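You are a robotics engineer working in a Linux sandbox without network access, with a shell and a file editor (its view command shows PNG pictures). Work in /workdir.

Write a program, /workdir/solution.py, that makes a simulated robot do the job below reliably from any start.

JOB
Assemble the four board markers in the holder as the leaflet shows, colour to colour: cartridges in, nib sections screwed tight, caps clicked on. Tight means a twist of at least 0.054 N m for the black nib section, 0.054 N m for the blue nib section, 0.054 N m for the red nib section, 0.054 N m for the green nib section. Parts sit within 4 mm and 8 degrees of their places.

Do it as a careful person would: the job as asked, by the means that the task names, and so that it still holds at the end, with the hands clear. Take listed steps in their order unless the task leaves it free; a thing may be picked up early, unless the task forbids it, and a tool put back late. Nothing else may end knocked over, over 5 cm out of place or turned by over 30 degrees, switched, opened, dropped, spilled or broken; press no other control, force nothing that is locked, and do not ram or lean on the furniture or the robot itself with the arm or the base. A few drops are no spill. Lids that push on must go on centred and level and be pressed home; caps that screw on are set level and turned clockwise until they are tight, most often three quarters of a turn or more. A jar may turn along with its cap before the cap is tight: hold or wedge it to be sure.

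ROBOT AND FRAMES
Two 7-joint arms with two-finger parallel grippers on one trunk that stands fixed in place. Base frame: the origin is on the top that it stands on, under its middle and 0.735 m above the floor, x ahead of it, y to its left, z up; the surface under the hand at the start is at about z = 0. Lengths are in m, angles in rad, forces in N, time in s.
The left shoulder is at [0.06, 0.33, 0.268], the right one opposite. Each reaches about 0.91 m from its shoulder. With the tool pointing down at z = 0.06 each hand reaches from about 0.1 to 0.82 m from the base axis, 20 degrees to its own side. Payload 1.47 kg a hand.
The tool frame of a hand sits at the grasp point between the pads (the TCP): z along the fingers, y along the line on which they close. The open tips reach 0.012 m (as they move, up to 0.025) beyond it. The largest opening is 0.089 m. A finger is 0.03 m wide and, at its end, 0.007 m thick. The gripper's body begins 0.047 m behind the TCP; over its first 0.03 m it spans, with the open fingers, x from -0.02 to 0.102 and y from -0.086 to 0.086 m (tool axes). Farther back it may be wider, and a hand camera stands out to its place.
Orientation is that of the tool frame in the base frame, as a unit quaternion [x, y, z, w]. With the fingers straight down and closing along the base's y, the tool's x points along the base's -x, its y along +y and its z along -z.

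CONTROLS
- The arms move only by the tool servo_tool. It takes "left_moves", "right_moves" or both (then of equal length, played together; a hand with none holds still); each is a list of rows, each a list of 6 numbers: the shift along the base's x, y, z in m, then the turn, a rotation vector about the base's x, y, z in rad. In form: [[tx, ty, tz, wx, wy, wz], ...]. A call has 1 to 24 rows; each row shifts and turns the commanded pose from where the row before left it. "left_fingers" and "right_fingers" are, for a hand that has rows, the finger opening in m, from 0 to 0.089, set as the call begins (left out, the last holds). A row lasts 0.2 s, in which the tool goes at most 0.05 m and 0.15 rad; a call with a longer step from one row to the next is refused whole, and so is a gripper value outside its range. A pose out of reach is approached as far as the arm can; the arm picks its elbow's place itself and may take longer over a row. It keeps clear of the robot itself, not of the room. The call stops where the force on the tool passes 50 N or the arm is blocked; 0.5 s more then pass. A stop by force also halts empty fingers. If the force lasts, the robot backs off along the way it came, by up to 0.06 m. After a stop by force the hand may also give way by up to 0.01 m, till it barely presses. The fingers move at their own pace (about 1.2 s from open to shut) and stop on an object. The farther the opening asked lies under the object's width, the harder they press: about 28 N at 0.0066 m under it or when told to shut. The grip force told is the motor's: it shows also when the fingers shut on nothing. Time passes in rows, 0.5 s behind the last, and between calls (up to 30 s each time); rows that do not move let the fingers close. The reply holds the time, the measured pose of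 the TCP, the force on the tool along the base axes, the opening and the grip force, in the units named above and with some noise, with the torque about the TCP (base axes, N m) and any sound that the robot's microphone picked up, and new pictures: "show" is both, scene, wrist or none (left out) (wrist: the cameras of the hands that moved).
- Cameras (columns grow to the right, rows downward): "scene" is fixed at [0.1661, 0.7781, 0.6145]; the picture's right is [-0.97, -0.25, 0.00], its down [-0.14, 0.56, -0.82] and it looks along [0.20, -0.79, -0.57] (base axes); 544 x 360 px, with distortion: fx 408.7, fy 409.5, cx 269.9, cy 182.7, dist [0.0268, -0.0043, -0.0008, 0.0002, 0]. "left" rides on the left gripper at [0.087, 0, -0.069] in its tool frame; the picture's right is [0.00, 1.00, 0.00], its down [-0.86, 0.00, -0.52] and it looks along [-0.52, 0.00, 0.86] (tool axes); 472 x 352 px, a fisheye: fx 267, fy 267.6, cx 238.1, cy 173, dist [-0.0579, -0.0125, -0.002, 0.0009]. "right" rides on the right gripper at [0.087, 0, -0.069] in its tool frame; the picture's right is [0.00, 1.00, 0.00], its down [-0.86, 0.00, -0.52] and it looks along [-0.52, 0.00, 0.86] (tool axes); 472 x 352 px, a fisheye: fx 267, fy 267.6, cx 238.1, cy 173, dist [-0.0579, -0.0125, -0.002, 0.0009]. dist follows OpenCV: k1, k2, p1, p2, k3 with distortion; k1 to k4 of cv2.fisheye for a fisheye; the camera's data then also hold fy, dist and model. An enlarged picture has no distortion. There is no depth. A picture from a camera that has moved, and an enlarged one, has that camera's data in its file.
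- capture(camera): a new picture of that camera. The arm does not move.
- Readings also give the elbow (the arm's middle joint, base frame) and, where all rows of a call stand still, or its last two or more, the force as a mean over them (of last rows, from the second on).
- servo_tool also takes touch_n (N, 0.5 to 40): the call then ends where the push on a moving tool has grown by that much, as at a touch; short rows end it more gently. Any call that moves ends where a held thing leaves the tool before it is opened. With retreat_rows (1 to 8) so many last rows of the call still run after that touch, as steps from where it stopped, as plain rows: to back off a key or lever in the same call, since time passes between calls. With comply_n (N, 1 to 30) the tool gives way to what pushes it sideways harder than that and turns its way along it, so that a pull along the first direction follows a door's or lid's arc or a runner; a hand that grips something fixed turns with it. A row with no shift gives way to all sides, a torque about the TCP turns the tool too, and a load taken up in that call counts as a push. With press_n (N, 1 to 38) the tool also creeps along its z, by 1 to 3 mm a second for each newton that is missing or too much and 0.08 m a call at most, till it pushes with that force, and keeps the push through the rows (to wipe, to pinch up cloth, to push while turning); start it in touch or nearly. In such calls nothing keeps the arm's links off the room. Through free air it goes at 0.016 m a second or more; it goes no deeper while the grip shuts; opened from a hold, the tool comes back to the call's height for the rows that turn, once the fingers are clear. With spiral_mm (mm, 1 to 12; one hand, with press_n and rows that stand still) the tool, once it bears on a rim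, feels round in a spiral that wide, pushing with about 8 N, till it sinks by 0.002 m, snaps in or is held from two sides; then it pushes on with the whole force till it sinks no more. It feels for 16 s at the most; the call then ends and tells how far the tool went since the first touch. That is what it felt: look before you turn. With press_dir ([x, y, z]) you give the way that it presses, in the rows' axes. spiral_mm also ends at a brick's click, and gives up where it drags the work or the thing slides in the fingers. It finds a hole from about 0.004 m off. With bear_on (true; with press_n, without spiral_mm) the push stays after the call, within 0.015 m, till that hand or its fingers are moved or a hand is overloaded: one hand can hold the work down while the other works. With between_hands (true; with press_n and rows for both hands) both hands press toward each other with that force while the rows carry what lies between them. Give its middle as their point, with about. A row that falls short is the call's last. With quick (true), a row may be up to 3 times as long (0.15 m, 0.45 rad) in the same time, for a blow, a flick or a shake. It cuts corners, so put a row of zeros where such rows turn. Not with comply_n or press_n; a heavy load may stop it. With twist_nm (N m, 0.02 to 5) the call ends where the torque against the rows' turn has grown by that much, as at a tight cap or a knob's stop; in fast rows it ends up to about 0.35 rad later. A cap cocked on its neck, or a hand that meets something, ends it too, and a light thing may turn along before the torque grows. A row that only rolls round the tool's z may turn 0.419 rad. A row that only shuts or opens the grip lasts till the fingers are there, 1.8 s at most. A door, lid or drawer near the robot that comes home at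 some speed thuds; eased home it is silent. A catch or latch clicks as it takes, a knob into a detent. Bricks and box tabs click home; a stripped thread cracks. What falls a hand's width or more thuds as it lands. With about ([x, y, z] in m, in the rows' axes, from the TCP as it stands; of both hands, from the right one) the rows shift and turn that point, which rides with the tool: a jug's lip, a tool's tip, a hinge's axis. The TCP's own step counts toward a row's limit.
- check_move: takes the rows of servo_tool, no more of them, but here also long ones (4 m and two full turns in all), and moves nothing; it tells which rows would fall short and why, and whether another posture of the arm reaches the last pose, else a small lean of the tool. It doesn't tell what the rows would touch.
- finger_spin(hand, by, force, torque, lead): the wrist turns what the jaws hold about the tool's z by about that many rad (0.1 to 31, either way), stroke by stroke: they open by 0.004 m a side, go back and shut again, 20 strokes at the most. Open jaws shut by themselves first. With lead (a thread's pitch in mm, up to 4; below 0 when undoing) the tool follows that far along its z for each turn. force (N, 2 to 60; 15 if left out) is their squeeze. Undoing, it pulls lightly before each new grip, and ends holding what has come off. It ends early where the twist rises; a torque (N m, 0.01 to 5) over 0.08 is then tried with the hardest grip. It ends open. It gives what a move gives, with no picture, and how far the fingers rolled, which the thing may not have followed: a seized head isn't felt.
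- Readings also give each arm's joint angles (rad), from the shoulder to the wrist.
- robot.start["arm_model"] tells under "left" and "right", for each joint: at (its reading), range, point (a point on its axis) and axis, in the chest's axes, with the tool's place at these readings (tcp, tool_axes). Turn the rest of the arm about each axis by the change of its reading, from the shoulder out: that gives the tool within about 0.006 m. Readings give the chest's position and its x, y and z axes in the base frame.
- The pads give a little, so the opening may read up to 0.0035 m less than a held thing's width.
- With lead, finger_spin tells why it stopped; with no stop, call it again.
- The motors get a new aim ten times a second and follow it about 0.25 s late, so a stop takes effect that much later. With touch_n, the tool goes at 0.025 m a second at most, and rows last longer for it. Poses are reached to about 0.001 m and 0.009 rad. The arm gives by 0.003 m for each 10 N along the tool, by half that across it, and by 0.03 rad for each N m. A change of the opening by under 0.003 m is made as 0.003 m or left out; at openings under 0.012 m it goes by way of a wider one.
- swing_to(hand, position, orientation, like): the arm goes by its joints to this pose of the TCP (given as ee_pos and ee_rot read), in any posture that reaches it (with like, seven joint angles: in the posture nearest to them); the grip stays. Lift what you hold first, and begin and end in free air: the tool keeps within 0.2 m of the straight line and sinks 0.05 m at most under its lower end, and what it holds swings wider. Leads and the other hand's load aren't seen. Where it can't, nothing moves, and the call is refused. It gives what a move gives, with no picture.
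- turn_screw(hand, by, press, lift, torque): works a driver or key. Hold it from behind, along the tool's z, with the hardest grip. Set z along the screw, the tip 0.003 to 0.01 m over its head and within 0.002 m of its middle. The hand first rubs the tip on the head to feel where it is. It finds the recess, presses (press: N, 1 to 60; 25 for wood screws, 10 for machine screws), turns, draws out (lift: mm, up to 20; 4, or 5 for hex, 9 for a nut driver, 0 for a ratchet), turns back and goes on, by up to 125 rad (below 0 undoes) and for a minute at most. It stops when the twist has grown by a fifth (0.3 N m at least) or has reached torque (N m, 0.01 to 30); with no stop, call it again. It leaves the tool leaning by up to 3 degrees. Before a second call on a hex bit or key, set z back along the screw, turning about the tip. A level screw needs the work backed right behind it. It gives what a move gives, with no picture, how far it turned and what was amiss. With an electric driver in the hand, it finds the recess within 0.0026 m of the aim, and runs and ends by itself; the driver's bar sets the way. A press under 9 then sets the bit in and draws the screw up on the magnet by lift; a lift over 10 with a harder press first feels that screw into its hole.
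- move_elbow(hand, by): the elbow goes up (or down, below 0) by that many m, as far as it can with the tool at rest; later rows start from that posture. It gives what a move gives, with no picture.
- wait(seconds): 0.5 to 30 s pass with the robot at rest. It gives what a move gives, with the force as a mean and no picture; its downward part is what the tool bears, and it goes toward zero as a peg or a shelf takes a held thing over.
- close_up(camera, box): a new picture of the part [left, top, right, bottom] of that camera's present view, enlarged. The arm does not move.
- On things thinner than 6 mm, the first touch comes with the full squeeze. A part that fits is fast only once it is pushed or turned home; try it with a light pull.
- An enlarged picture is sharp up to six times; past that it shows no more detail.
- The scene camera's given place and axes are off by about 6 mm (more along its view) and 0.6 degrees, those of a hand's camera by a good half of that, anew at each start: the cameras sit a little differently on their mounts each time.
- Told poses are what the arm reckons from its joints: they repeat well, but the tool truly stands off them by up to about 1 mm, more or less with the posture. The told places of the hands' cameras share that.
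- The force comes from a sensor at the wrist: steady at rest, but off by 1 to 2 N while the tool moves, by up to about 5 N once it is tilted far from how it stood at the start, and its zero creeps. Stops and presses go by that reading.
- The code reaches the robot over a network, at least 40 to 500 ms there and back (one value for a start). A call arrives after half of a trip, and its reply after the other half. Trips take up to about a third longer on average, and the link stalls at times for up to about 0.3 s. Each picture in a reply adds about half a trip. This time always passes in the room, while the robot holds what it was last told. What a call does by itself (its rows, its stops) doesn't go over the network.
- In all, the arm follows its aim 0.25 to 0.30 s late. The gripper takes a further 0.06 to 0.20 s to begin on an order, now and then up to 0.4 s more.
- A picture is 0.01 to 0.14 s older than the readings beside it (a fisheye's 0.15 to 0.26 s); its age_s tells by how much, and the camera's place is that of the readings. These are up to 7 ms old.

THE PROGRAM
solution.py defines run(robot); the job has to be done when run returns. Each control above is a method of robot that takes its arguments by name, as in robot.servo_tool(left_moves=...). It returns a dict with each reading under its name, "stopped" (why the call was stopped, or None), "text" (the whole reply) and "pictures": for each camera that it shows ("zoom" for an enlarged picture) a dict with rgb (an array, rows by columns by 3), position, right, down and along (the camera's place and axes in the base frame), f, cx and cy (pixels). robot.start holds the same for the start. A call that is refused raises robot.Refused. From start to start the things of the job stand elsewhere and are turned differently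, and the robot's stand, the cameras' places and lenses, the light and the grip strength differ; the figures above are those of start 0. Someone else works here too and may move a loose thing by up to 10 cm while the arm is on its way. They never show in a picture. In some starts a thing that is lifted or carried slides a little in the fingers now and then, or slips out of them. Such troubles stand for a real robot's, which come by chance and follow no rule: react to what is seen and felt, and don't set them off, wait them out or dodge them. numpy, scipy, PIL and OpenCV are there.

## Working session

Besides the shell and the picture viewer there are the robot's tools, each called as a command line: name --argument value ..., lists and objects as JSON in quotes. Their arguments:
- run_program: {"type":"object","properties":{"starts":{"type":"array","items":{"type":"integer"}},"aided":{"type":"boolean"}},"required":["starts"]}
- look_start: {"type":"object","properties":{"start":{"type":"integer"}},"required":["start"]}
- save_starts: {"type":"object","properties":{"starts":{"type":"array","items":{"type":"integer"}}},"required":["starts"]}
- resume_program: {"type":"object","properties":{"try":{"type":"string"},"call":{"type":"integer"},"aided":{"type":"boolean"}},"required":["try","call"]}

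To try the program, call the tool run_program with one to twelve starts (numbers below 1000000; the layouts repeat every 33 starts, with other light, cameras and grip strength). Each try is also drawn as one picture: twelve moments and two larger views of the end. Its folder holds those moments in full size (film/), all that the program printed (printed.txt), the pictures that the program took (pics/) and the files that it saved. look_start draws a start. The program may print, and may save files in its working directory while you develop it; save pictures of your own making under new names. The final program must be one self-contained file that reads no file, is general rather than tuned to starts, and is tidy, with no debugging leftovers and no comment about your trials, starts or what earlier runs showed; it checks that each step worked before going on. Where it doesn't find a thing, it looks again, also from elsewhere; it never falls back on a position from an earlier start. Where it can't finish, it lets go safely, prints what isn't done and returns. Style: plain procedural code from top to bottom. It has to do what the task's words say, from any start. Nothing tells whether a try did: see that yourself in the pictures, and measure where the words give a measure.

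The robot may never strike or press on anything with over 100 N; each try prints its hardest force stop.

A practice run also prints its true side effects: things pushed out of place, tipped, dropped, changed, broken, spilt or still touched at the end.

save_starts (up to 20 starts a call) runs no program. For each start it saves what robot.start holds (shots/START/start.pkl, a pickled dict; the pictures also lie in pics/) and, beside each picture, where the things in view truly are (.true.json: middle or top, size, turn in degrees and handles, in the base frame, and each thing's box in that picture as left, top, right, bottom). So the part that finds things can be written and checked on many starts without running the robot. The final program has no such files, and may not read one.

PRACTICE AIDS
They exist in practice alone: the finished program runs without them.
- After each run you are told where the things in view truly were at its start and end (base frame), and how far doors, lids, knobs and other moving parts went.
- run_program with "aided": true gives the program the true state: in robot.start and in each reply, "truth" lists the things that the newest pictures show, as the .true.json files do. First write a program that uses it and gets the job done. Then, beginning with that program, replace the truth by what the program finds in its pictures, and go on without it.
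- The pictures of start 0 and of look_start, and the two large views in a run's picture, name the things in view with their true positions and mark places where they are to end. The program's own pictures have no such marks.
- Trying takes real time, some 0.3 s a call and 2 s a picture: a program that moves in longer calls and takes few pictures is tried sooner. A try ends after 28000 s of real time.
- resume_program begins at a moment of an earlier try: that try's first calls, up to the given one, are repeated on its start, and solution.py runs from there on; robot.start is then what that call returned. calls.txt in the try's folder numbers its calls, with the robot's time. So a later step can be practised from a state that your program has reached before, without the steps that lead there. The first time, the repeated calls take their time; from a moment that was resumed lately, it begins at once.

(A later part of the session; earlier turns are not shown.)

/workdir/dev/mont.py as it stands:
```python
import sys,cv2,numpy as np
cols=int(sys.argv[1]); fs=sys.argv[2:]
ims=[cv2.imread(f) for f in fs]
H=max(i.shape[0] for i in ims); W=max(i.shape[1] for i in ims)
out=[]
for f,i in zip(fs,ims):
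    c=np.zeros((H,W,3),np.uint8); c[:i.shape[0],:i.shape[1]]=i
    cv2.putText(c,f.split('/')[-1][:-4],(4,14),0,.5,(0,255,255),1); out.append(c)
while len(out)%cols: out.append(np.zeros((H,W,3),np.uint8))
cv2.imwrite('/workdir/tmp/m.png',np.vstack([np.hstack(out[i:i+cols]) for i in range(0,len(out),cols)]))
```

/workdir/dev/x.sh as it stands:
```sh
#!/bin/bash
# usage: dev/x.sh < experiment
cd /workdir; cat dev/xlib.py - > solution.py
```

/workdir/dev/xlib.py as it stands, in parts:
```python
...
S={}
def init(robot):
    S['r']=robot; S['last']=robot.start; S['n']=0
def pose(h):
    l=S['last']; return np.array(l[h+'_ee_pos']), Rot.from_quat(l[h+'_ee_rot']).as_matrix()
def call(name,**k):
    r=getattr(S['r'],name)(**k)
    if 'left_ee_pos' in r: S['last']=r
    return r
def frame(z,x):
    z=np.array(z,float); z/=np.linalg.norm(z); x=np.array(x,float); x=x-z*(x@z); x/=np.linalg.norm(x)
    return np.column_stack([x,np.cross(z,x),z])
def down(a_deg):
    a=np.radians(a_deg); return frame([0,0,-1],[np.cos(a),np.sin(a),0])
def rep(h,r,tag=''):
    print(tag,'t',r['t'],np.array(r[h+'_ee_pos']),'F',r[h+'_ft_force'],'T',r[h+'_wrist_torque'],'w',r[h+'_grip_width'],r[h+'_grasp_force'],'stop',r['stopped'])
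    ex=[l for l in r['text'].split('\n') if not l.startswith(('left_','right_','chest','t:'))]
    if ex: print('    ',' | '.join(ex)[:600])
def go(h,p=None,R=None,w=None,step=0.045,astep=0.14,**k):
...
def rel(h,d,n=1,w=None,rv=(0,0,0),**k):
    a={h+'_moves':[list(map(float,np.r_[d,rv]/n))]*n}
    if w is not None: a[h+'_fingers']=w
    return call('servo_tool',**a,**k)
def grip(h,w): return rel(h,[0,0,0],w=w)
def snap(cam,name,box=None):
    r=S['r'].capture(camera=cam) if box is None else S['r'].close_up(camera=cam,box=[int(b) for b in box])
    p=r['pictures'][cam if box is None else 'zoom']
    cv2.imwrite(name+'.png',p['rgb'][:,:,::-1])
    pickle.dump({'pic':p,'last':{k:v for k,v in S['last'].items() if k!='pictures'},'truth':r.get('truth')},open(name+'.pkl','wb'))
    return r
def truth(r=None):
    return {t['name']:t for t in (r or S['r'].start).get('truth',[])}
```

View /workdir/tmp/m.png

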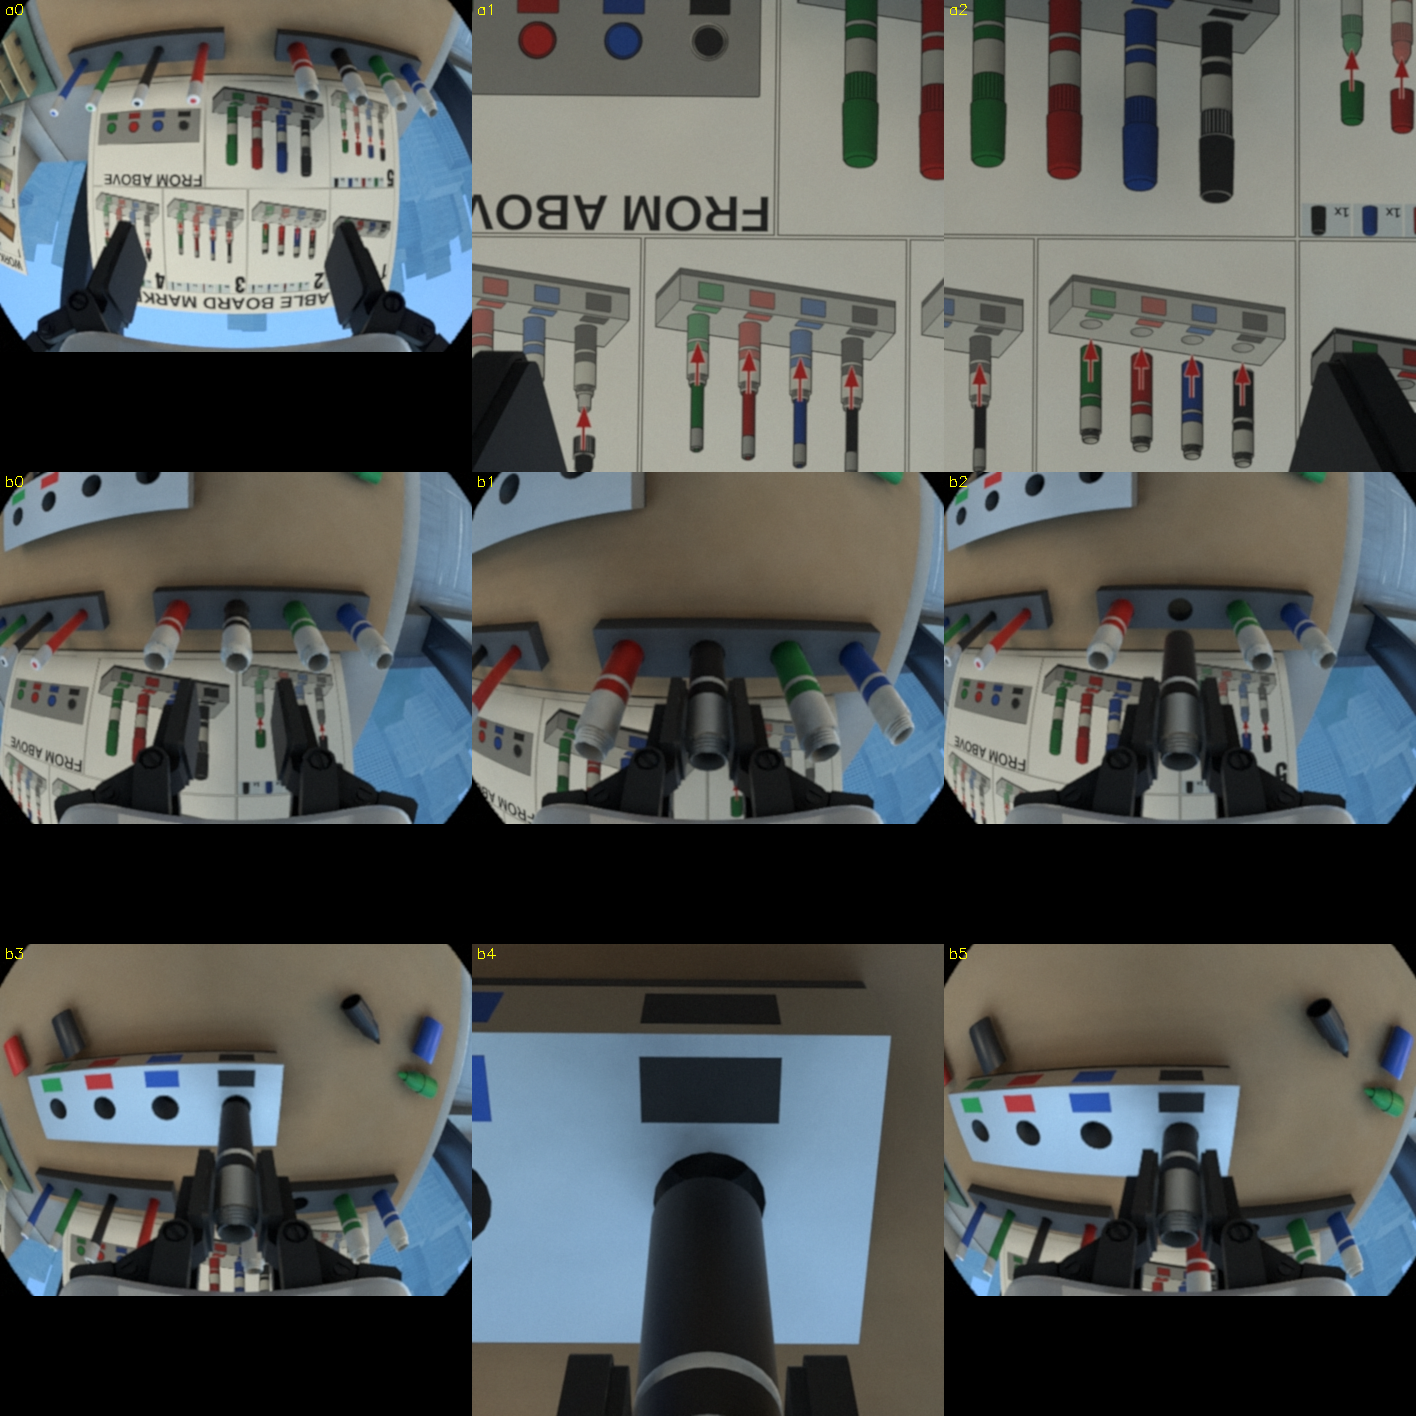

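```bash
cd /workdir; d=$(ls -d runs/* | tail -1); grep -v "^down\|joints allow a turn about the tool's z of: \[6.283, 0.0\]$" $d/printed.txt | cut -c1-260; sed -i "s/if not l.startswith(('left_','right_','chest','t:'))/if not l.startswith(('left_','right_','chest','t:','left joints','right joints'))/" dev/xlib.py; head -20 $d/calls.txt | cut -c1-200
```

```text
 t 3.2 [ 0.3505 -0.3291  0.35  ] F [0.0, 0.0, 0.1] T [0.0, 0.0, 0.0] w 0.0888 0.1 stop None
     right joints allow a turn about the tool's z of: [6.283, -1.396]
touch 0.06 t 12.1 [0.2501 0.1201 0.0292] F [0.2, 0.1, 0.3] T [0.01, 0.03, 0.01] w 0.06 0.0 stop stopped in row 5 (left hand): the force on the tool changed by as much as was asked; the commanded pose now lies on the row's line, as far along as the tool got
     left joints allow a turn about the tool's z of: [4.189, 0.0] | stopped in row 5 (left hand): the force on the tool changed by as much as was asked; the commanded pose now lies on the row's line, as far along as the tool got
touch 0.04 t 16.6 [0.2497 0.1197 0.0323] F [-0.3, -0.1, 0.6] T [0.01, -0.02, 0.01] w 0.04 0.1 stop stopped in row 5 (left hand): the force on the tool changed by as much as was asked; the commanded pose now lies on the row's line, as far along as the tool got
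     left joints allow a turn about the tool's z of: [1.571, 0.0] | stopped in row 5 (left hand): the force on the tool changed by as much as was asked; the commanded pose now lies on the row's line, as far along as the tool got
touch 0.03 t 20.6 [0.2501 0.1193 0.0331] F [0.3, 0.1, 1.0] T [0.03, 0.0, 0.01] w 0.03 0.0 stop stopped in row 5 (left hand): the force on the tool changed by as much as was asked; the commanded pose now lies on the row's line, as far along as the tool got
     left joints allow a turn about the tool's z of: [5.061, 0.0] | stopped in row 5 (left hand): the force on the tool changed by as much as was asked; the commanded pose now lies on the row's line, as far along as the tool got
touch 0.02 t 25.1 [0.2502 0.1192 0.0335] F [-0.4, 0.3, 0.9] T [-0.02, 0.04, 0.0] w 0.02 0.0 stop stopped in row 4 (left hand): the force on the tool changed by as much as was asked; the commanded pose now lies on the row's line, as far along as the tool got
     left joints allow a turn about the tool's z of: [5.934, 0.0] | stopped in row 4 (left hand): the force on the tool changed by as much as was asked; the commanded pose now lies on the row's line, as far along as the tool got
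touch 0 t 29.7 [0.25   0.1202 0.0356] F [0.0, -0.1, 0.4] T [0.01, 0.01, 0.01] w 0.0 22.6 stop None
     left hand out of reach, approached as far as the arm can: row 3 (row 3: the arm would meet the robot's body; short by 0.003 m and 0.0 rad) | left joints allow a turn about the tool's z of: [5.934, 0.0]
 t 33.7 [0.4872 0.2147 0.1599] F [0.2, -0.6, 0.1] T [0.09, 0.01, 0.01] w 0.036 0.0 stop None
     left joints allow a turn about the tool's z of: [6.283, -0.524]
 t 35.3 [0.4869 0.2154 0.0897] F [0.0, -0.4, 0.1] T [0.07, 0.0, 0.01] w 0.036 0.0 stop None
     left joints allow a turn about the tool's z of: [6.283, -0.524]
grip t 37.2 [0.4868 0.2153 0.0896] F [-0.1, -0.4, 0.3] T [0.05, -0.01, 0.01] w 0.0196 16.3 stop None
     left joints allow a turn about the tool's z of: [6.283, -0.524]
lift t 38.8 [0.4871 0.2152 0.0992] F [0.4, 0.0, -0.5] T [0.0, 0.06, 0.0] w 0.0196 17.0 stop None
     left joints allow a turn about the tool's z of: [6.283, -0.524]
lift t 40.2 [0.486  0.2148 0.1599] F [0.2, -0.2, 0.1] T [0.04, 0.04, 0.0] w 0.0196 16.3 stop None
     left joints allow a turn about the tool's z of: [6.283, -0.524]
{'name': 'black barrel', 'centre': [0.486, 0.215, 0.125], 'size': [0.02, 0.02, 0.093], 'yaw': -90.0, 'tilt': 0, 'foot_top_z': [0.078, 0.171]}
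 t 41.8 [0.3673 0.1506 0.1595] F [0.3, -0.2, 0.0] T [0.02, 0.06, -0.01] w 0.0196 16.4 stop None
 t 42.6 [0.367  0.1496 0.1285] F [-0.4, -0.4, -0.1] T [0.07, -0.04, 0.0] w 0.0196 16.6 stop None
     left joints allow a turn about the tool's z of: [6.283, -0.175]
{'name': 'black barrel', 'centre': [0.367, 0.15, 0.094], 'size': [0.02, 0.02, 0.093], 'yaw': -90.0, 'tilt': 0, 'foot_top_z': [0.047, 0.14]}
     left joints allow a turn about the tool's z of: [6.283, -0.175]
{'name': 'black barrel', 'centre': [0.368, 0.149, 0.06], 'size': [0.02, 0.02, 0.093], 'yaw': -90.0, 'tilt': 1, 'foot_top_z': [0.014, 0.107]}
21.431443691253662
1 3.2 s servo_tool
2 6.1 s servo_tool
3 6.1 s capture
4 6.2 s close_up
5 6.3 s close_up
6 8.0 s servo_tool
7 9.6 s servo_tool
8 10.4 s servo_tool
9 12.1 s servo_tool
10 12.9 s servo_tool
11 14.3 s servo_tool
12 15.1 s servo_tool
13 16.6 s servo_tool
14 17.4 s servo_tool
15 18.3 s servo_tool
16 19.1 s servo_tool
17 20.6 s servo_tool
18 21.4 s servo_tool
19 22.8 s servo_tool
20 23.6 s servo_tool
```

```bash
cd /workdir; sed -i "s/'stop',r\['stopped'\])/'stop',(r['stopped'] or '')[:50])/; s/'left joints','right joints'))/'left joints','right joints','stopped in row'))/" dev/xlib.py; grep -n "joints" dev/xlib.py | cut -c1-200; dev/x.sh <<'E'
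def run(robot):
    init(robot); t0=time.time()
    h='left'
    rep(h,rel(h,[0,0,0.001]),'relax')
    rep(h,rel(h,[0,0,0],rv=(0,0,-0.3),n=6,twist_nm=0.15),'twist')
    print(truth(snap(h,'c0')).get('black barrel'))
    rep(h,rel(h,[0,0,0],rv=(0,0,0.3),n=6,twist_nm=0.15),'twist')
    for i in range(4): rep(h,rel(h,[0,0,0.002]),'pull')
    print(truth(snap(h,'c1')).get('black barrel'))
    rep(h,rel(h,[0,0,-0.012],n=6,touch_n=4),'down')
    grip(h,0.034)
    rel(h,[0,0,0.06],n=2)
    print(truth(snap(h,'c2')).get('black barrel'))
    go(h,[0.487,0.015,0.17],down(180),w=0.028)
    go(h,[0.487,0.015,0.11],step=0.02)
    rep(h,grip(h,0.005),'grip')
    rep(h,rel(h,[0,0,0.11],n=5),'lift')
    go(h,[0.367,0.15,0.225]); go(h,[0.367,0.15,0.215])
    print(truth(snap(h,'c3')).get('black ink cartridge')); snap(h,'c4',[176,90,296,210])
    for i in range(12):
        r=rel(h,[0,0,-0.01],n=3,touch_n=3); rep(h,r,'down')
        if r['stopped']: break
    print(truth(snap(h,'c5')).get('black ink cartridge'))
    rep(h,grip(h,0.03))
    rel(h,[0,0,0.04],n=2)
    r=snap(h,'c6'); print(truth(r).get('black ink cartridge'),truth(r).get('black barrel'))
    snap(h,'c7',[176,110,296,230])
    print(r['text'], S['last']['text'])
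E
```

```text
20:    ex=[l for l in r['text'].split('\n') if not l.startswith(('left_','right_','chest','t:','left joints','right joints','stopped in row'))]
```

resume_program --try "runs/006_start1" --call 54 --aided true

```text
start 1: the program ran to its end; ended at 91 s after 38 calls; force stops 0; side effects: none; picture: runs/007_start1/film.png
truly, at the start (base frame, m): marker holder middle [0.367, 0.075, 0.024], turned -90.0 degrees; black barrel middle [0.487, 0.215, 0.055], turned -90.0 degrees; black ink cartridge middle [0.487, 0.015, 0.06], turned -90.0 degrees; blue barrel middle [0.487, 0.315, 0.055], turned -90.0 degrees; blue ink cartridge middle [0.487, -0.085, 0.06], turned -90.0 degrees; red barrel middle [0.487, 0.165, 0.055], turned -90.0 degrees; red ink cartridge middle [0.487, 0.065, 0.06], turned -90.0 degrees; green barrel middle [0.487, 0.265, 0.055], turned -90.0 degrees; green ink cartridge middle [0.487, -0.035, 0.06], turned -90.0 degrees; black nib section middle [0.306, 0.247, 0.017], turned 110.0 degrees; black marker cap middle [0.309, 0.013, 0.019], turned -73.0 degrees; blue nib section middle [0.181, 0.3, 0.009], turned -170.0 degrees; blue marker cap middle [0.307, 0.316, 0.019], turned -105.0 degrees; red nib section middle [0.133, 0.166, 0.009], turned -84.0 degrees; red marker cap middle [0.318, -0.068, 0.019], turned -72.0 degrees; green nib section middle [0.349, 0.313, 0.017], turned -40.0 degrees
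truly, at the end (base frame, m): marker holder middle [0.367, 0.075, 0.024], turned -90.0 degrees; black barrel middle [0.367, 0.15, 0.061], turned -85.0 degrees; black ink cartridge middle [0.366, 0.149, 0.07], turned -86.0 degrees; blue barrel middle [0.487, 0.315, 0.055], turned -90.0 degrees; blue ink cartridge middle [0.487, -0.085, 0.06], turned -90.0 degrees; red barrel middle [0.487, 0.165, 0.055], turned -90.0 degrees; red ink cartridge middle [0.487, 0.065, 0.06], turned -90.0 degrees; green barrel middle [0.487, 0.265, 0.055], turned -90.0 degrees; green ink cartridge middle [0.487, -0.035, 0.06], turned -90.0 degrees; black nib section middle [0.306, 0.247, 0.017], turned 110.0 degrees; black marker cap middle [0.309, 0.013, 0.019], turned -73.0 degrees; blue nib section middle [0.181, 0.3, 0.009], turned -170.0 degrees; blue marker cap middle [0.307, 0.316, 0.019], turned -105.0 degrees; red nib section middle [0.133, 0.166, 0.009], turned -84.0 degrees; red marker cap middle [0.318, -0.068, 0.019], turned -72.0 degrees; green nib section middle [0.349, 0.313, 0.017], turned -40.0 degrees
678 0.1499 0.2014] F [-0.2, -0.1, 0.1] T [0.01, -0.01, 0.0] w 0.0116 19.1 stop 
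     left hand out of reach, approached as far as the arm can: row 1 (row 1: the arm would meet the robot's body; short by 0.003 m and 0.0 rad)
down t 85.4 [0.3678 0.1499 0.2014] F [-0.1, 0.0, 0.1] T [0.0, -0.01, 0.0] w 0.0116 19.5 stop 
     left hand out of reach, approached as far as the arm can: row 1 (row 1: the arm would meet the robot's body; short by 0.003 m and 0.0 rad)
down t 86.2 [0.3678 0.1499 0.2014] F [-0.2, 0.1, 0.2] T [-0.02, -0.02, 0.0] w 0.0116 19.6 stop 
     left hand out of reach, approached as far as the arm can: row 1 (row 1: the arm would meet the robot's body; short by 0.003 m and 0.0 rad)
down t 87.0 [0.3678 0.1499 0.2014] F [0.0, -0.1, 0.0] T [0.01, 0.02, 0.0] w 0.0116 18.8 stop 
     left hand out of reach, approached as far as the arm can: row 1 (row 1: the arm would meet the robot's body; short by 0.003 m and 0.0 rad)
down t 87.9 [0.3678 0.1499 0.2014] F [-0.1, -0.2, 0.1] T [0.02, 0.0, 0.0] w 0.0116 19.0 stop 
     left hand out of reach, approached as far as the arm can: row 1 (row 1: the arm would meet the robot's body; short by 0.003 m and 0.0 rad)
{'name': 'black ink cartridge', 'centre': [0.369, 0.15, 0.151], 'size': [0.012, 0.012, 0.103], 'yaw': -90.0, 'tilt': 0, 'foot_top_z': [0.099, 0.202]}
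 t 89.4 [0.3678 0.1499 0.2013] F [-0.1, 0.1, 0.4] T [-0.03, -0.02, 0.0] w 0.0304 0.1 stop 
{'name': 'black ink cartridge', 'centre': [0.366, 0.149, 0.07], 'size': [0.012, 0.012, 0.103], 'yaw': -86.0, 'tilt': 0, 'foot_top_z': [0.018, 0.121]} {'name': 'black barrel', 'centre': [0.367, 0.15, 0.061], 'size': [0.02, 0.02, 0.093], 'yaw': -85.0, 'tilt': 0, 'foot_top_z': [0.014, 0.107]}
taken t: 90.4
left_ee_pos: [0.3676, 0.15, 0.2415]
left_ee_rot: [-0.001, 1.0, 0.002, -0.003]
left_ft_force: [0.1, -0.2, 0.2]
left_wrist_torque: [0.02, 0.03, 0.0]
left_grip_width: 0.0304
left_grasp_force: 0.1
left_joint angles: [-1.497, -1.815, 0.782, 2.224, 1.244, 2.339, 2.531]
left_elbow: [0.076, 0.0348, 0.2331]
right_ee_pos: [0.3506, -0.329, 0.3502]
right_ee_rot: [0.0, 1.0, 0.0, 0.0]
right_ft_force: [-0.3, -0.1, -0.1]
right_wrist_torque: [0.01, -0.03, -0.01]
right_grip_width: 0.0888
right_grasp_force: 0.0
right_joint angles: [0.401, -0.665, -0.265, 2.246, -0.164, 1.543, -2.948]
right_elbow: [-0.0649, -0.398, 0.5298]
left joints allow a turn about the tool's z of: [0.0, -0.524]
chest position: [0.0001, -0.0, 0.2681]
chest axes: [[1.0, 0.0, 0.0], [0.0, 1.0, 0.0], [0.0, 0.0, 1.0]]
```

```bash
cd /workdir; d=$(ls -d runs/* | tail -1); echo $d; head -30 $d/printed.txt | cut -c1-250; python3 dev/mont.py 3 $d/{c3,c4,c5,c6,c7}.png
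```

```text
runs/007_start1
relax t 55.4 [0.3686 0.1492 0.0923] F [-1.0, 0.7, 11.8] T [0.08, 0.08, 0.0] w 0.0196 16.0 stop 
twist t 57.6 [0.3681 0.1494 0.0915] F [0.0, 0.6, 9.3] T [0.05, 0.03, 0.0] w 0.0196 15.7 stop 
{'name': 'black barrel', 'centre': [0.368, 0.15, 0.06], 'size': [0.02, 0.02, 0.093], 'yaw': -103.0, 'tilt': 1, 'foot_top_z': [0.014, 0.107]}
twist t 59.9 [0.3682 0.1493 0.0914] F [-0.3, 1.0, 9.8] T [0.03, 0.0, 0.0] w 0.0196 16.3 stop 
pull t 60.8 [0.3676 0.1493 0.0914] F [0.9, 0.6, 4.9] T [-0.01, -0.06, 0.0] w 0.0196 16.0 stop 
pull t 61.6 [0.3676 0.1493 0.0915] F [0.6, 0.1, 0.9] T [-0.01, 0.0, 0.01] w 0.0196 16.2 stop 
pull t 62.4 [0.3674 0.1494 0.0935] F [0.0, 0.0, 0.2] T [0.0, 0.0, 0.0] w 0.0196 16.4 stop 
pull t 63.2 [0.3676 0.1494 0.0955] F [0.3, 0.0, 0.0] T [0.01, 0.05, 0.01] w 0.0196 16.3 stop 
{'name': 'black barrel', 'centre': [0.367, 0.149, 0.064], 'size': [0.02, 0.02, 0.093], 'yaw': -87.0, 'tilt': 0, 'foot_top_z': [0.018, 0.111]}
down t 65.1 [0.3682 0.1493 0.0914] F [0.1, 0.1, 1.1] T [-0.01, 0.0, 0.0] w 0.0196 16.1 stop stopped in row 4 (left hand): the force on the too
{'name': 'black barrel', 'centre': [0.367, 0.15, 0.061], 'size': [0.02, 0.02, 0.093], 'yaw': -87.0, 'tilt': 0, 'foot_top_z': [0.014, 0.107]}
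grip t 72.5 [0.486  0.0151 0.11  ] F [0.2, -0.2, 0.5] T [-0.01, 0.05, -0.01] w 0.0116 19.6 stop 
lift t 74.1 [0.4864 0.0155 0.2205] F [-0.2, 0.0, 0.1] T [0.0, -0.02, 0.0] w 0.0116 19.5 stop 
{'name': 'black ink cartridge', 'centre': [0.368, 0.15, 0.165], 'size': [0.012, 0.012, 0.103], 'yaw': -90.0, 'tilt': 0, 'foot_top_z': [0.113, 0.216]}
down t 78.4 [0.3673 0.1501 0.2047] F [-0.3, 0.2, -0.1] T [-0.03, -0.02, 0.01] w 0.0116 19.2 stop 
down t 79.6 [0.3677 0.1499 0.2013] F [-0.1, -0.2, 0.1] T [0.02, 0.0, 0.0] w 0.0116 19.2 stop 
     left hand out of reach, approached as far as the arm can: row 3 (row 3: the arm would meet the robot's body; short by 0.003 m and 0.0 rad)
down t 80.5 [0.3678 0.1499 0.2014] F [-0.2, -0.2, 0.2] T [0.02, -0.02, 0.0] w 0.0116 19.3 stop 
     left hand out of reach, approached as far as the arm can: row 1 (row 1: the arm would meet the robot's body; short by 0.003 m and 0.0 rad)
down t 81.3 [0.3678 0.1499 0.2014] F [-0.1, 0.0, 0.1] T [-0.01, -0.01, 0.0] w 0.0116 19.3 stop 
     left hand out of reach, approached as far as the arm can: row 1 (row 1: the arm would meet the robot's body; short by 0.003 m and 0.0 rad)
down t 82.1 [0.3678 0.1499 0.2014] F [-0.1, 0.0, 0.1] T [0.0, 0.0, 0.0] w 0.0116 19.6 stop 
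     left hand out of reach, approached as far as the arm can: row 1 (row 1: the arm would meet the robot's body; short by 0.003 m and 0.0 rad)
down t 82.9 [0.3678 0.1499 0.2014] F [0.0, -0.1, 0.2] T [0.0, 0.01, 0.0] w 0.0116 18.9 stop 
     left hand out of reach, approached as far as the arm can: row 1 (row 1: the arm would meet the robot's body; short by 0.003 m and 0.0 rad)
down t 83.7 [0.3678 0.1499 0.2014] F [-0.2, 0.0, 0.1] T [-0.01, -0.02, 0.0] w 0.0116 18.9 stop 
     left hand out of reach, approached as far as the arm can: row 1 (row 1: the arm would meet the robot's body; short by 0.003 m and 0.0 rad)
down t 84.6 [0.3678 0.1499 0.2014] F [-0.2, -0.1, 0.1] T [0.01, -0.01, 0.0] w 0.0116 19.1 stop 
     left hand out of reach, approached as far as the arm can: row 1 (row 1: the arm would meet the robot's body; short by 0.003 m and 0.0 rad)
down t 85.4 [0.3678 0.1499 0.2014] F [-0.1, 0.0, 0.1] T [0.0, -0.01, 0.0] w 0.0116 19.5 stop 
```

View /workdir/tmp/m.png

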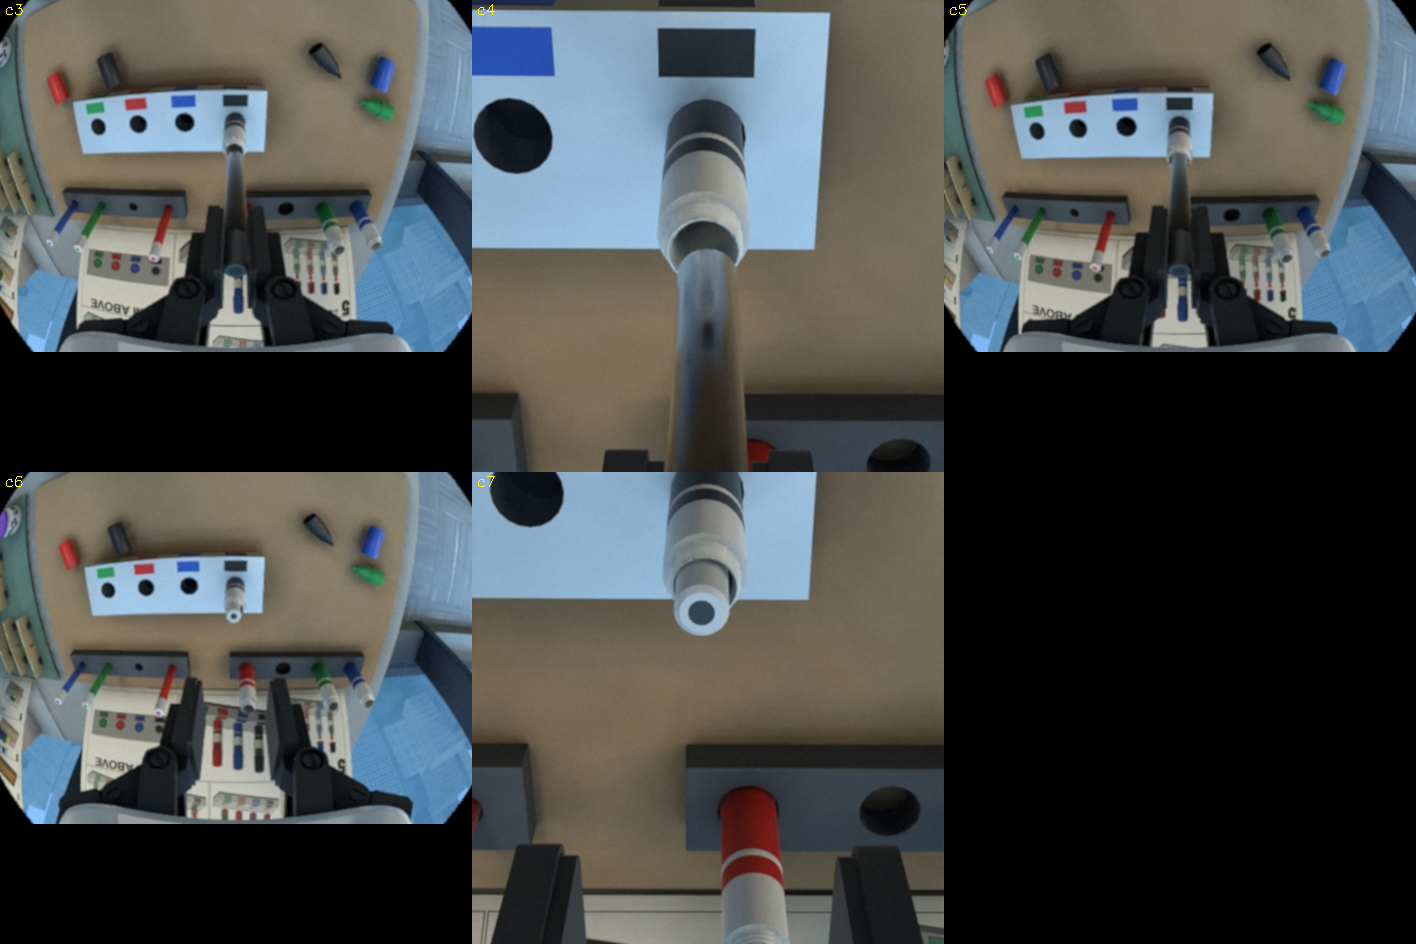

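```bash
cd /workdir
python3 - <<'E'
import pickle,numpy as np
from scipy.spatial.transform import Rotation as Rot
np.set_printoptions(precision=4,suppress=True)
for s in (0,1,5,9):
  d=pickle.load(open(f'shots/{s}/start.pkl','rb'))
  for h in ('left','right'):
    m=d['arm_model'][h]; P=np.array(m['point']);A=np.array(m['axis']);A/=np.linalg.norm(A,axis=1)[:,None];q=np.array(m['at'])
    tcp=np.array(m['tcp']);T=np.array(m['tool_axes']).T
    # unwind to zero
    P=P.copy();A=A.copy()
    for i in range(7):
        R=Rot.from_rotvec(-A[i]*q[i]).as_matrix()
        P[i+1:]=(P[i+1:]-P[i])@R.T+P[i];A[i+1:]=A[i+1:]@R.T;tcp=R@(tcp-P[i])+P[i];T=R@T
    if s==0: print(h,'\n',np.hstack([P,A]),T,m['range'])
    print(s,h,tcp,P[0],d['chest position'])
E
```

```text
left 
 [[ 0.06    0.33    0.      0.      0.     -1.    ]
 [ 0.06    0.33    0.      0.      1.      0.    ]
 [ 0.06    0.33    0.293   0.      0.     -1.    ]
 [ 0.1126  0.33    0.293  -0.0001  1.      0.0001]
 [ 0.0351  0.33    0.6354 -0.0001  0.0001 -1.    ]
 [ 0.0351  0.33    0.6354 -0.0001  1.      0.0001]
 [-0.0409  0.33    0.7325 -0.0002  0.0002 -1.    ]] [[-1.      0.0001  0.0002]
 [-0.0001 -1.     -0.0002]
 [ 0.0002 -0.0002  1.    ]] [[-3.05433, 3.05433], [-2.02458, 2.05949], [-3.05433, 3.05433], [-0.05236, 3.15905], [-3.05433, 3.05433], [-1.65806, 3.10669], [-3.05433, 3.05433]]
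0 left [-0.0408  0.33    0.8823] [0.06 0.33 0.  ] [0.0001, 0.0001, 0.2679]
right 
 [[ 0.06   -0.33    0.      0.      0.      1.    ]
 [ 0.06   -0.33    0.     -0.      1.      0.    ]
 [ 0.06   -0.33    0.2931 -0.0001  0.      1.    ]
 [ 0.1125 -0.33    0.2931 -0.0001  1.      0.    ]
 [ 0.035  -0.33    0.6356 -0.      0.      1.    ]
 [ 0.035  -0.33    0.6356 -0.      1.     -0.    ]
 [-0.0409 -0.33    0.7326 -0.     -0.      1.    ]] [[-1.      0.0001 -0.    ]
 [-0.0001 -1.     -0.    ]
 [-0.     -0.      1.    ]] [[-3.05433, 3.05433], [-2.02458, 2.05949], [-3.05433, 3.05433], [-0.05236, 3.15905], [-3.05433, 3.05433], [-1.65806, 3.10669], [-3.05433, 3.05433]]
0 right [-0.0409 -0.33    0.8824] [ 0.06 -0.33  0.  ] [0.0001, 0.0001, 0.2679]
1 left [-0.0409  0.33    0.8822] [0.06 0.33 0.  ] [0.0001, -0.0, 0.2681]
1 right [-0.041  -0.3301  0.8823] [ 0.06 -0.33  0.  ] [0.0001, -0.0, 0.2681]
5 left [-0.0411  0.3299  0.8824] [0.06 0.33 0.  ] [0.0, 0.0, 0.2679]
5 right [-0.041  -0.3301  0.8824] [ 0.06 -0.33  0.  ] [0.0, 0.0, 0.2679]
9 left [-0.0408  0.3301  0.8823] [0.06 0.33 0.  ] [0.0001, 0.0001, 0.268]
9 right [-0.0409 -0.33    0.8824] [ 0.06 -0.33  0.  ] [0.0001, 0.0001, 0.268]
```

```bash
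cd /workdir; cat > dev/kin.py <<'E'
# ---------------------------------------------------------------- arm kinematics
SHOULDER = {'left': np.array([0.06, 0.33, 0.268]), 'right': np.array([0.06, -0.33, 0.268])}
SIGN = {'left': np.array([-1, 1, -1, 1, -1, 1, -1.0]), 'right': np.ones(7)}
Q_LO = np.array([-3.054, -2.024, -3.054, -0.052, -3.054, -1.658, -3.054])
Q_HI = np.array([3.054, 2.059, 3.054, 3.159, 3.054, 3.106, 3.054])
UPPER = np.array([0.0525, 0, 0.293])
FORE = np.array([-0.0775, 0, 0.3425])
WRIST = np.array([-0.076, 0, 0.247])
TOOL0 = np.diag([-1.0, -1.0, 1.0])


def turn_about(axis, a):
    """Rotation matrices by the angles a about the axis 0, 1 or 2."""
    a = np.asarray(a, float)
    i, j = (axis + 1) % 3, (axis + 2) % 3
    m = np.zeros(a.shape + (3, 3))
    m[..., axis, axis] = 1
    m[..., i, i] = m[..., j, j] = np.cos(a)
    m[..., j, i] = np.sin(a)
    m[..., i, j] = -np.sin(a)
    return m


def unit(v):
    v = np.asarray(v, float)
    return v / np.maximum(np.linalg.norm(v, axis=-1, keepdims=True), 1e-12)


def forward(hand, q):
    """Frames of the links for postures q (n by 7)."""
    q = np.atleast_2d(q) * SIGN[hand]
    r3 = turn_about(2, q[:, 0]) @ turn_about(1, q[:, 1]) @ turn_about(2, q[:, 2])
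    r4 = r3 @ turn_about(1, q[:, 3])
    r5 = r4 @ turn_about(2, q[:, 4])
    r6 = r5 @ turn_about(1, q[:, 5])
    elbow = SHOULDER[hand] + r3 @ UPPER
    wrist = elbow + r4 @ FORE
    return dict(r3=r3, r4=r4, r5=r5, r6=r6, elbow=elbow, wrist=wrist, p=wrist + r6 @ WRIST,
                R=r6 @ turn_about(2, q[:, 6]) @ TOOL0)


def inverse(hand, p, R, q7=np.linspace(-3.0, 3.0, 101)):
    """All postures within the joints' ranges that reach the pose, one family for each last joint angle."""
    q7 = np.asarray(q7, float) * SIGN[hand][6]
    r6 = R @ TOOL0 @ turn_about(2, -q7)
    w = p - r6 @ WRIST - SHOULDER[hand]
    la, lb = np.linalg.norm(UPPER), np.linalg.norm(FORE)
    c = ((w * w).sum(1) - la * la - lb * lb) / (2 * la * lb)
    q4 = np.arccos(np.clip(c, -1, 1)) + np.arctan2(UPPER[0], UPPER[2]) - np.arctan2(FORE[0], FORE[2])
    r4 = turn_about(1, q4)
    v = unit(UPPER + r4 @ FORE)
    side = np.cross([0, 1.0, 0], v)
    n, y6 = unit(w), r6[:, :, 1]
    ny = (n * y6).sum(1)
    e1 = y6 - n * ny[:, None]
    k = -(r4[:, :, 2] * v).sum(1) * ny / ((r4[:, :, 2] * side).sum(1) * np.linalg.norm(e1, axis=1) + 1e-12)
    ok = (np.abs(c) < 1) & (np.abs(k) < 1)
    if not ok.any():
        return np.zeros((0, 7))
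    q7, r6, q4, r4, v, side, n, e1, k = (a[ok] for a in (q7, r6, q4, r4, v, side, n, unit(e1), k))
    out = []
    for s in (1, -1):
        e = k[:, None] * e1 + s * np.sqrt(1 - k * k)[:, None] * np.cross(n, e1)
        r3 = np.stack([n, e, np.cross(n, e)], 2) @ np.stack([v, side, np.cross(v, side)], 1)
        m = np.swapaxes(r3 @ r4, 1, 2) @ r6
        q5 = np.arctan2(-m[:, 0, 1], m[:, 1, 1])
        q6 = np.arctan2(-m[:, 2, 0], m[:, 2, 2])
        q6 = np.where(q6 < -2.4, q6 + 2 * np.pi, q6)
        for t in (1, -1):
            out.append(np.stack([np.arctan2(t * r3[:, 1, 2], t * r3[:, 0, 2]), t * np.arccos(np.clip(r3[:, 2, 2], -1, 1)),
                                 np.arctan2(t * r3[:, 2, 1], -t * r3[:, 2, 0]), q4, q5, q6, q7], 1))
    q = np.concatenate(out) * SIGN[hand]
    return q[((q > Q_LO) & (q < Q_HI)).all(1)]
E
cat >> dev/xlib.py <<'E'
def joints(h): return np.array(S['last'][h+'_joint angles'])
def simple_q(h,p,R):
    q=inverse(h,np.array(p,float),R); f=forward(h,q)
    m=np.minimum(q-Q_LO,Q_HI-q)
    c=(np.maximum(0,0.8-m)**2).sum(1)*3-f['elbow'][:,2]*3+0.1*np.abs(q[:,2])+0.1*np.abs(q[:,4])
    return q[np.argmin(c)]
def swing(h,p,R,q=None):
    q=simple_q(h,p,R) if q is None else q
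    r=call('swing_to',hand=h,position=list(map(float,p)),orientation=list(map(float,Rot.from_matrix(R).as_quat())),like=list(map(float,q)))
    print('swing',h,q,'got',joints(h),'dp',pose(h)[0]-p,'t',r['t'])
    return r
E
sed -i 's#cat dev/xlib.py -#cat dev/xlib.py dev/kin.py -#' dev/x.sh
dev/x.sh <<'E'
def run(robot):
    init(robot)
    for h in ('left','right'):
        f=forward(h,joints(h)); print(f['p'],pose(h)[0],f['elbow'],S['last'][h+'_elbow'])
        q=inverse(h,*pose(h)); print(len(q),np.abs(forward(h,q)['p']-pose(h)[0]).max(),np.abs(forward(h,q)['R']-pose(h)[1]).max())
    swing('left',[0.33,0.22,0.25],down(0))
    # right camera looks level along +y
    a=np.radians(31.2)
    Rr=frame([0,np.cos(a),np.sin(a)],[0,0,1])
    Rr=frame([0,np.cos(a),-np.sin(a)],[0,0,-1])
    rep('right',swing('right',[0.33,-0.10,0.33],Rr))
    snap('right','g0',[150,70,330,250])
    grip('left',0.034); snap('right','g1',[150,70,330,250])
    grip('left',0.02); snap('right','g2',[150,70,330,250])
    swing('left',[0.33,0.22,0.25],down(90)); snap('right','g5',[150,70,330,250])
    grip('left',0.034); snap('right','g4',[150,70,330,250])
    grip('left',0.088); snap('right','g3',[150,70,330,250])
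    snap('right','g6')
E
```

```text
(no output)
```

run_program --starts '[1]'

```text
start 1: the program ran to its end; ended at 17 s after 14 calls; force stops 0; side effects: none; picture: runs/008_start1/film.png
truly, at the start (base frame, m): marker holder middle [0.367, 0.075, 0.024], turned -90.0 degrees; black barrel middle [0.487, 0.215, 0.055], turned -90.0 degrees; black ink cartridge middle [0.487, 0.015, 0.06], turned -90.0 degrees; blue barrel middle [0.487, 0.315, 0.055], turned -90.0 degrees; blue ink cartridge middle [0.487, -0.085, 0.06], turned -90.0 degrees; red barrel middle [0.487, 0.165, 0.055], turned -90.0 degrees; red ink cartridge middle [0.487, 0.065, 0.06], turned -90.0 degrees; green barrel middle [0.487, 0.265, 0.055], turned -90.0 degrees; green ink cartridge middle [0.487, -0.035, 0.06], turned -90.0 degrees; black nib section middle [0.306, 0.247, 0.017], turned 110.0 degrees; black marker cap middle [0.309, 0.013, 0.019], turned -73.0 degrees; blue nib section middle [0.181, 0.3, 0.009], turned -170.0 degrees; blue marker cap middle [0.307, 0.316, 0.019], turned -105.0 degrees; red nib section middle [0.133, 0.166, 0.009], turned -84.0 degrees; red marker cap middle [0.318, -0.068, 0.019], turned -72.0 degrees; green nib section middle [0.349, 0.313, 0.017], turned -40.0 degrees
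truly, at the end (base frame, m): marker holder middle [0.367, 0.075, 0.024], turned -90.0 degrees; black barrel middle [0.487, 0.215, 0.055], turned -90.0 degrees; black ink cartridge middle [0.487, 0.015, 0.06], turned -90.0 degrees; blue barrel middle [0.487, 0.315, 0.055], turned -90.0 degrees; blue ink cartridge middle [0.487, -0.085, 0.06], turned -90.0 degrees; red barrel middle [0.487, 0.165, 0.055], turned -90.0 degrees; red ink cartridge middle [0.487, 0.065, 0.06], turned -90.0 degrees; green barrel middle [0.487, 0.265, 0.055], turned -90.0 degrees; green ink cartridge middle [0.487, -0.035, 0.06], turned -90.0 degrees; black nib section middle [0.306, 0.247, 0.017], turned 110.0 degrees; black marker cap middle [0.309, 0.013, 0.019], turned -73.0 degrees; blue nib section middle [0.181, 0.3, 0.009], turned -170.0 degrees; blue marker cap middle [0.307, 0.316, 0.019], turned -105.0 degrees; red nib section middle [0.133, 0.166, 0.009], turned -84.0 degrees; red marker cap middle [0.318, -0.068, 0.019], turned -72.0 degrees; green nib section middle [0.349, 0.313, 0.017], turned -40.0 degrees
[[0.369  0.5391 0.3632]] [0.3691 0.5394 0.3634] [[0.0372 0.2763 0.5599]] [0.037, 0.276, 0.5599]
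117 2.0949908474676704e-13 8.6115361118329e-13
[[0.4618 0.0281 0.3506]] [0.4618 0.0286 0.3505] [[ 0.151  -0.2586  0.5423]] [0.151, -0.2579, 0.542]
77 1.4721557306529576e-13 7.95601431957671e-13
swing left [ 0.3342 -0.6436  0.0432  2.5417  0.0274  1.2432  0.36  ] got [ 0.318 -0.646  0.061  2.545  0.035  1.241  0.347] dp [-0.0001 -0.0006 -0.0002] t 3.2
swing right [ 1.2669 -0.3344 -1.1216  2.2979 -2.2672 -1.0169 -1.92  ] got [ 1.223 -0.312 -1.093  2.307 -2.241 -1.033 -1.948] dp [-0.0007 -0.0003 -0.0001] t 7.4
 t 7.4 [ 0.3293 -0.1003  0.3299] F [0.2, 0.2, 0.1] T [0.02, -0.01, 0.02] w 0.0888 0.0 stop 
swing left [ 0.4306 -0.6434 -0.0359  2.5417 -0.0227  1.2431  1.98  ] got [ 0.464 -0.646 -0.061  2.543 -0.042  1.244  1.998] dp [-0.0001 -0.0001  0.0001] t 13.6
```

```bash
cd /workdir; d=$(ls -d runs/* | tail -1); echo $d; python3 dev/mont.py 3 $d/g{0,1,2,3,4,5,6}.png
```

```text
runs/008_start1
```

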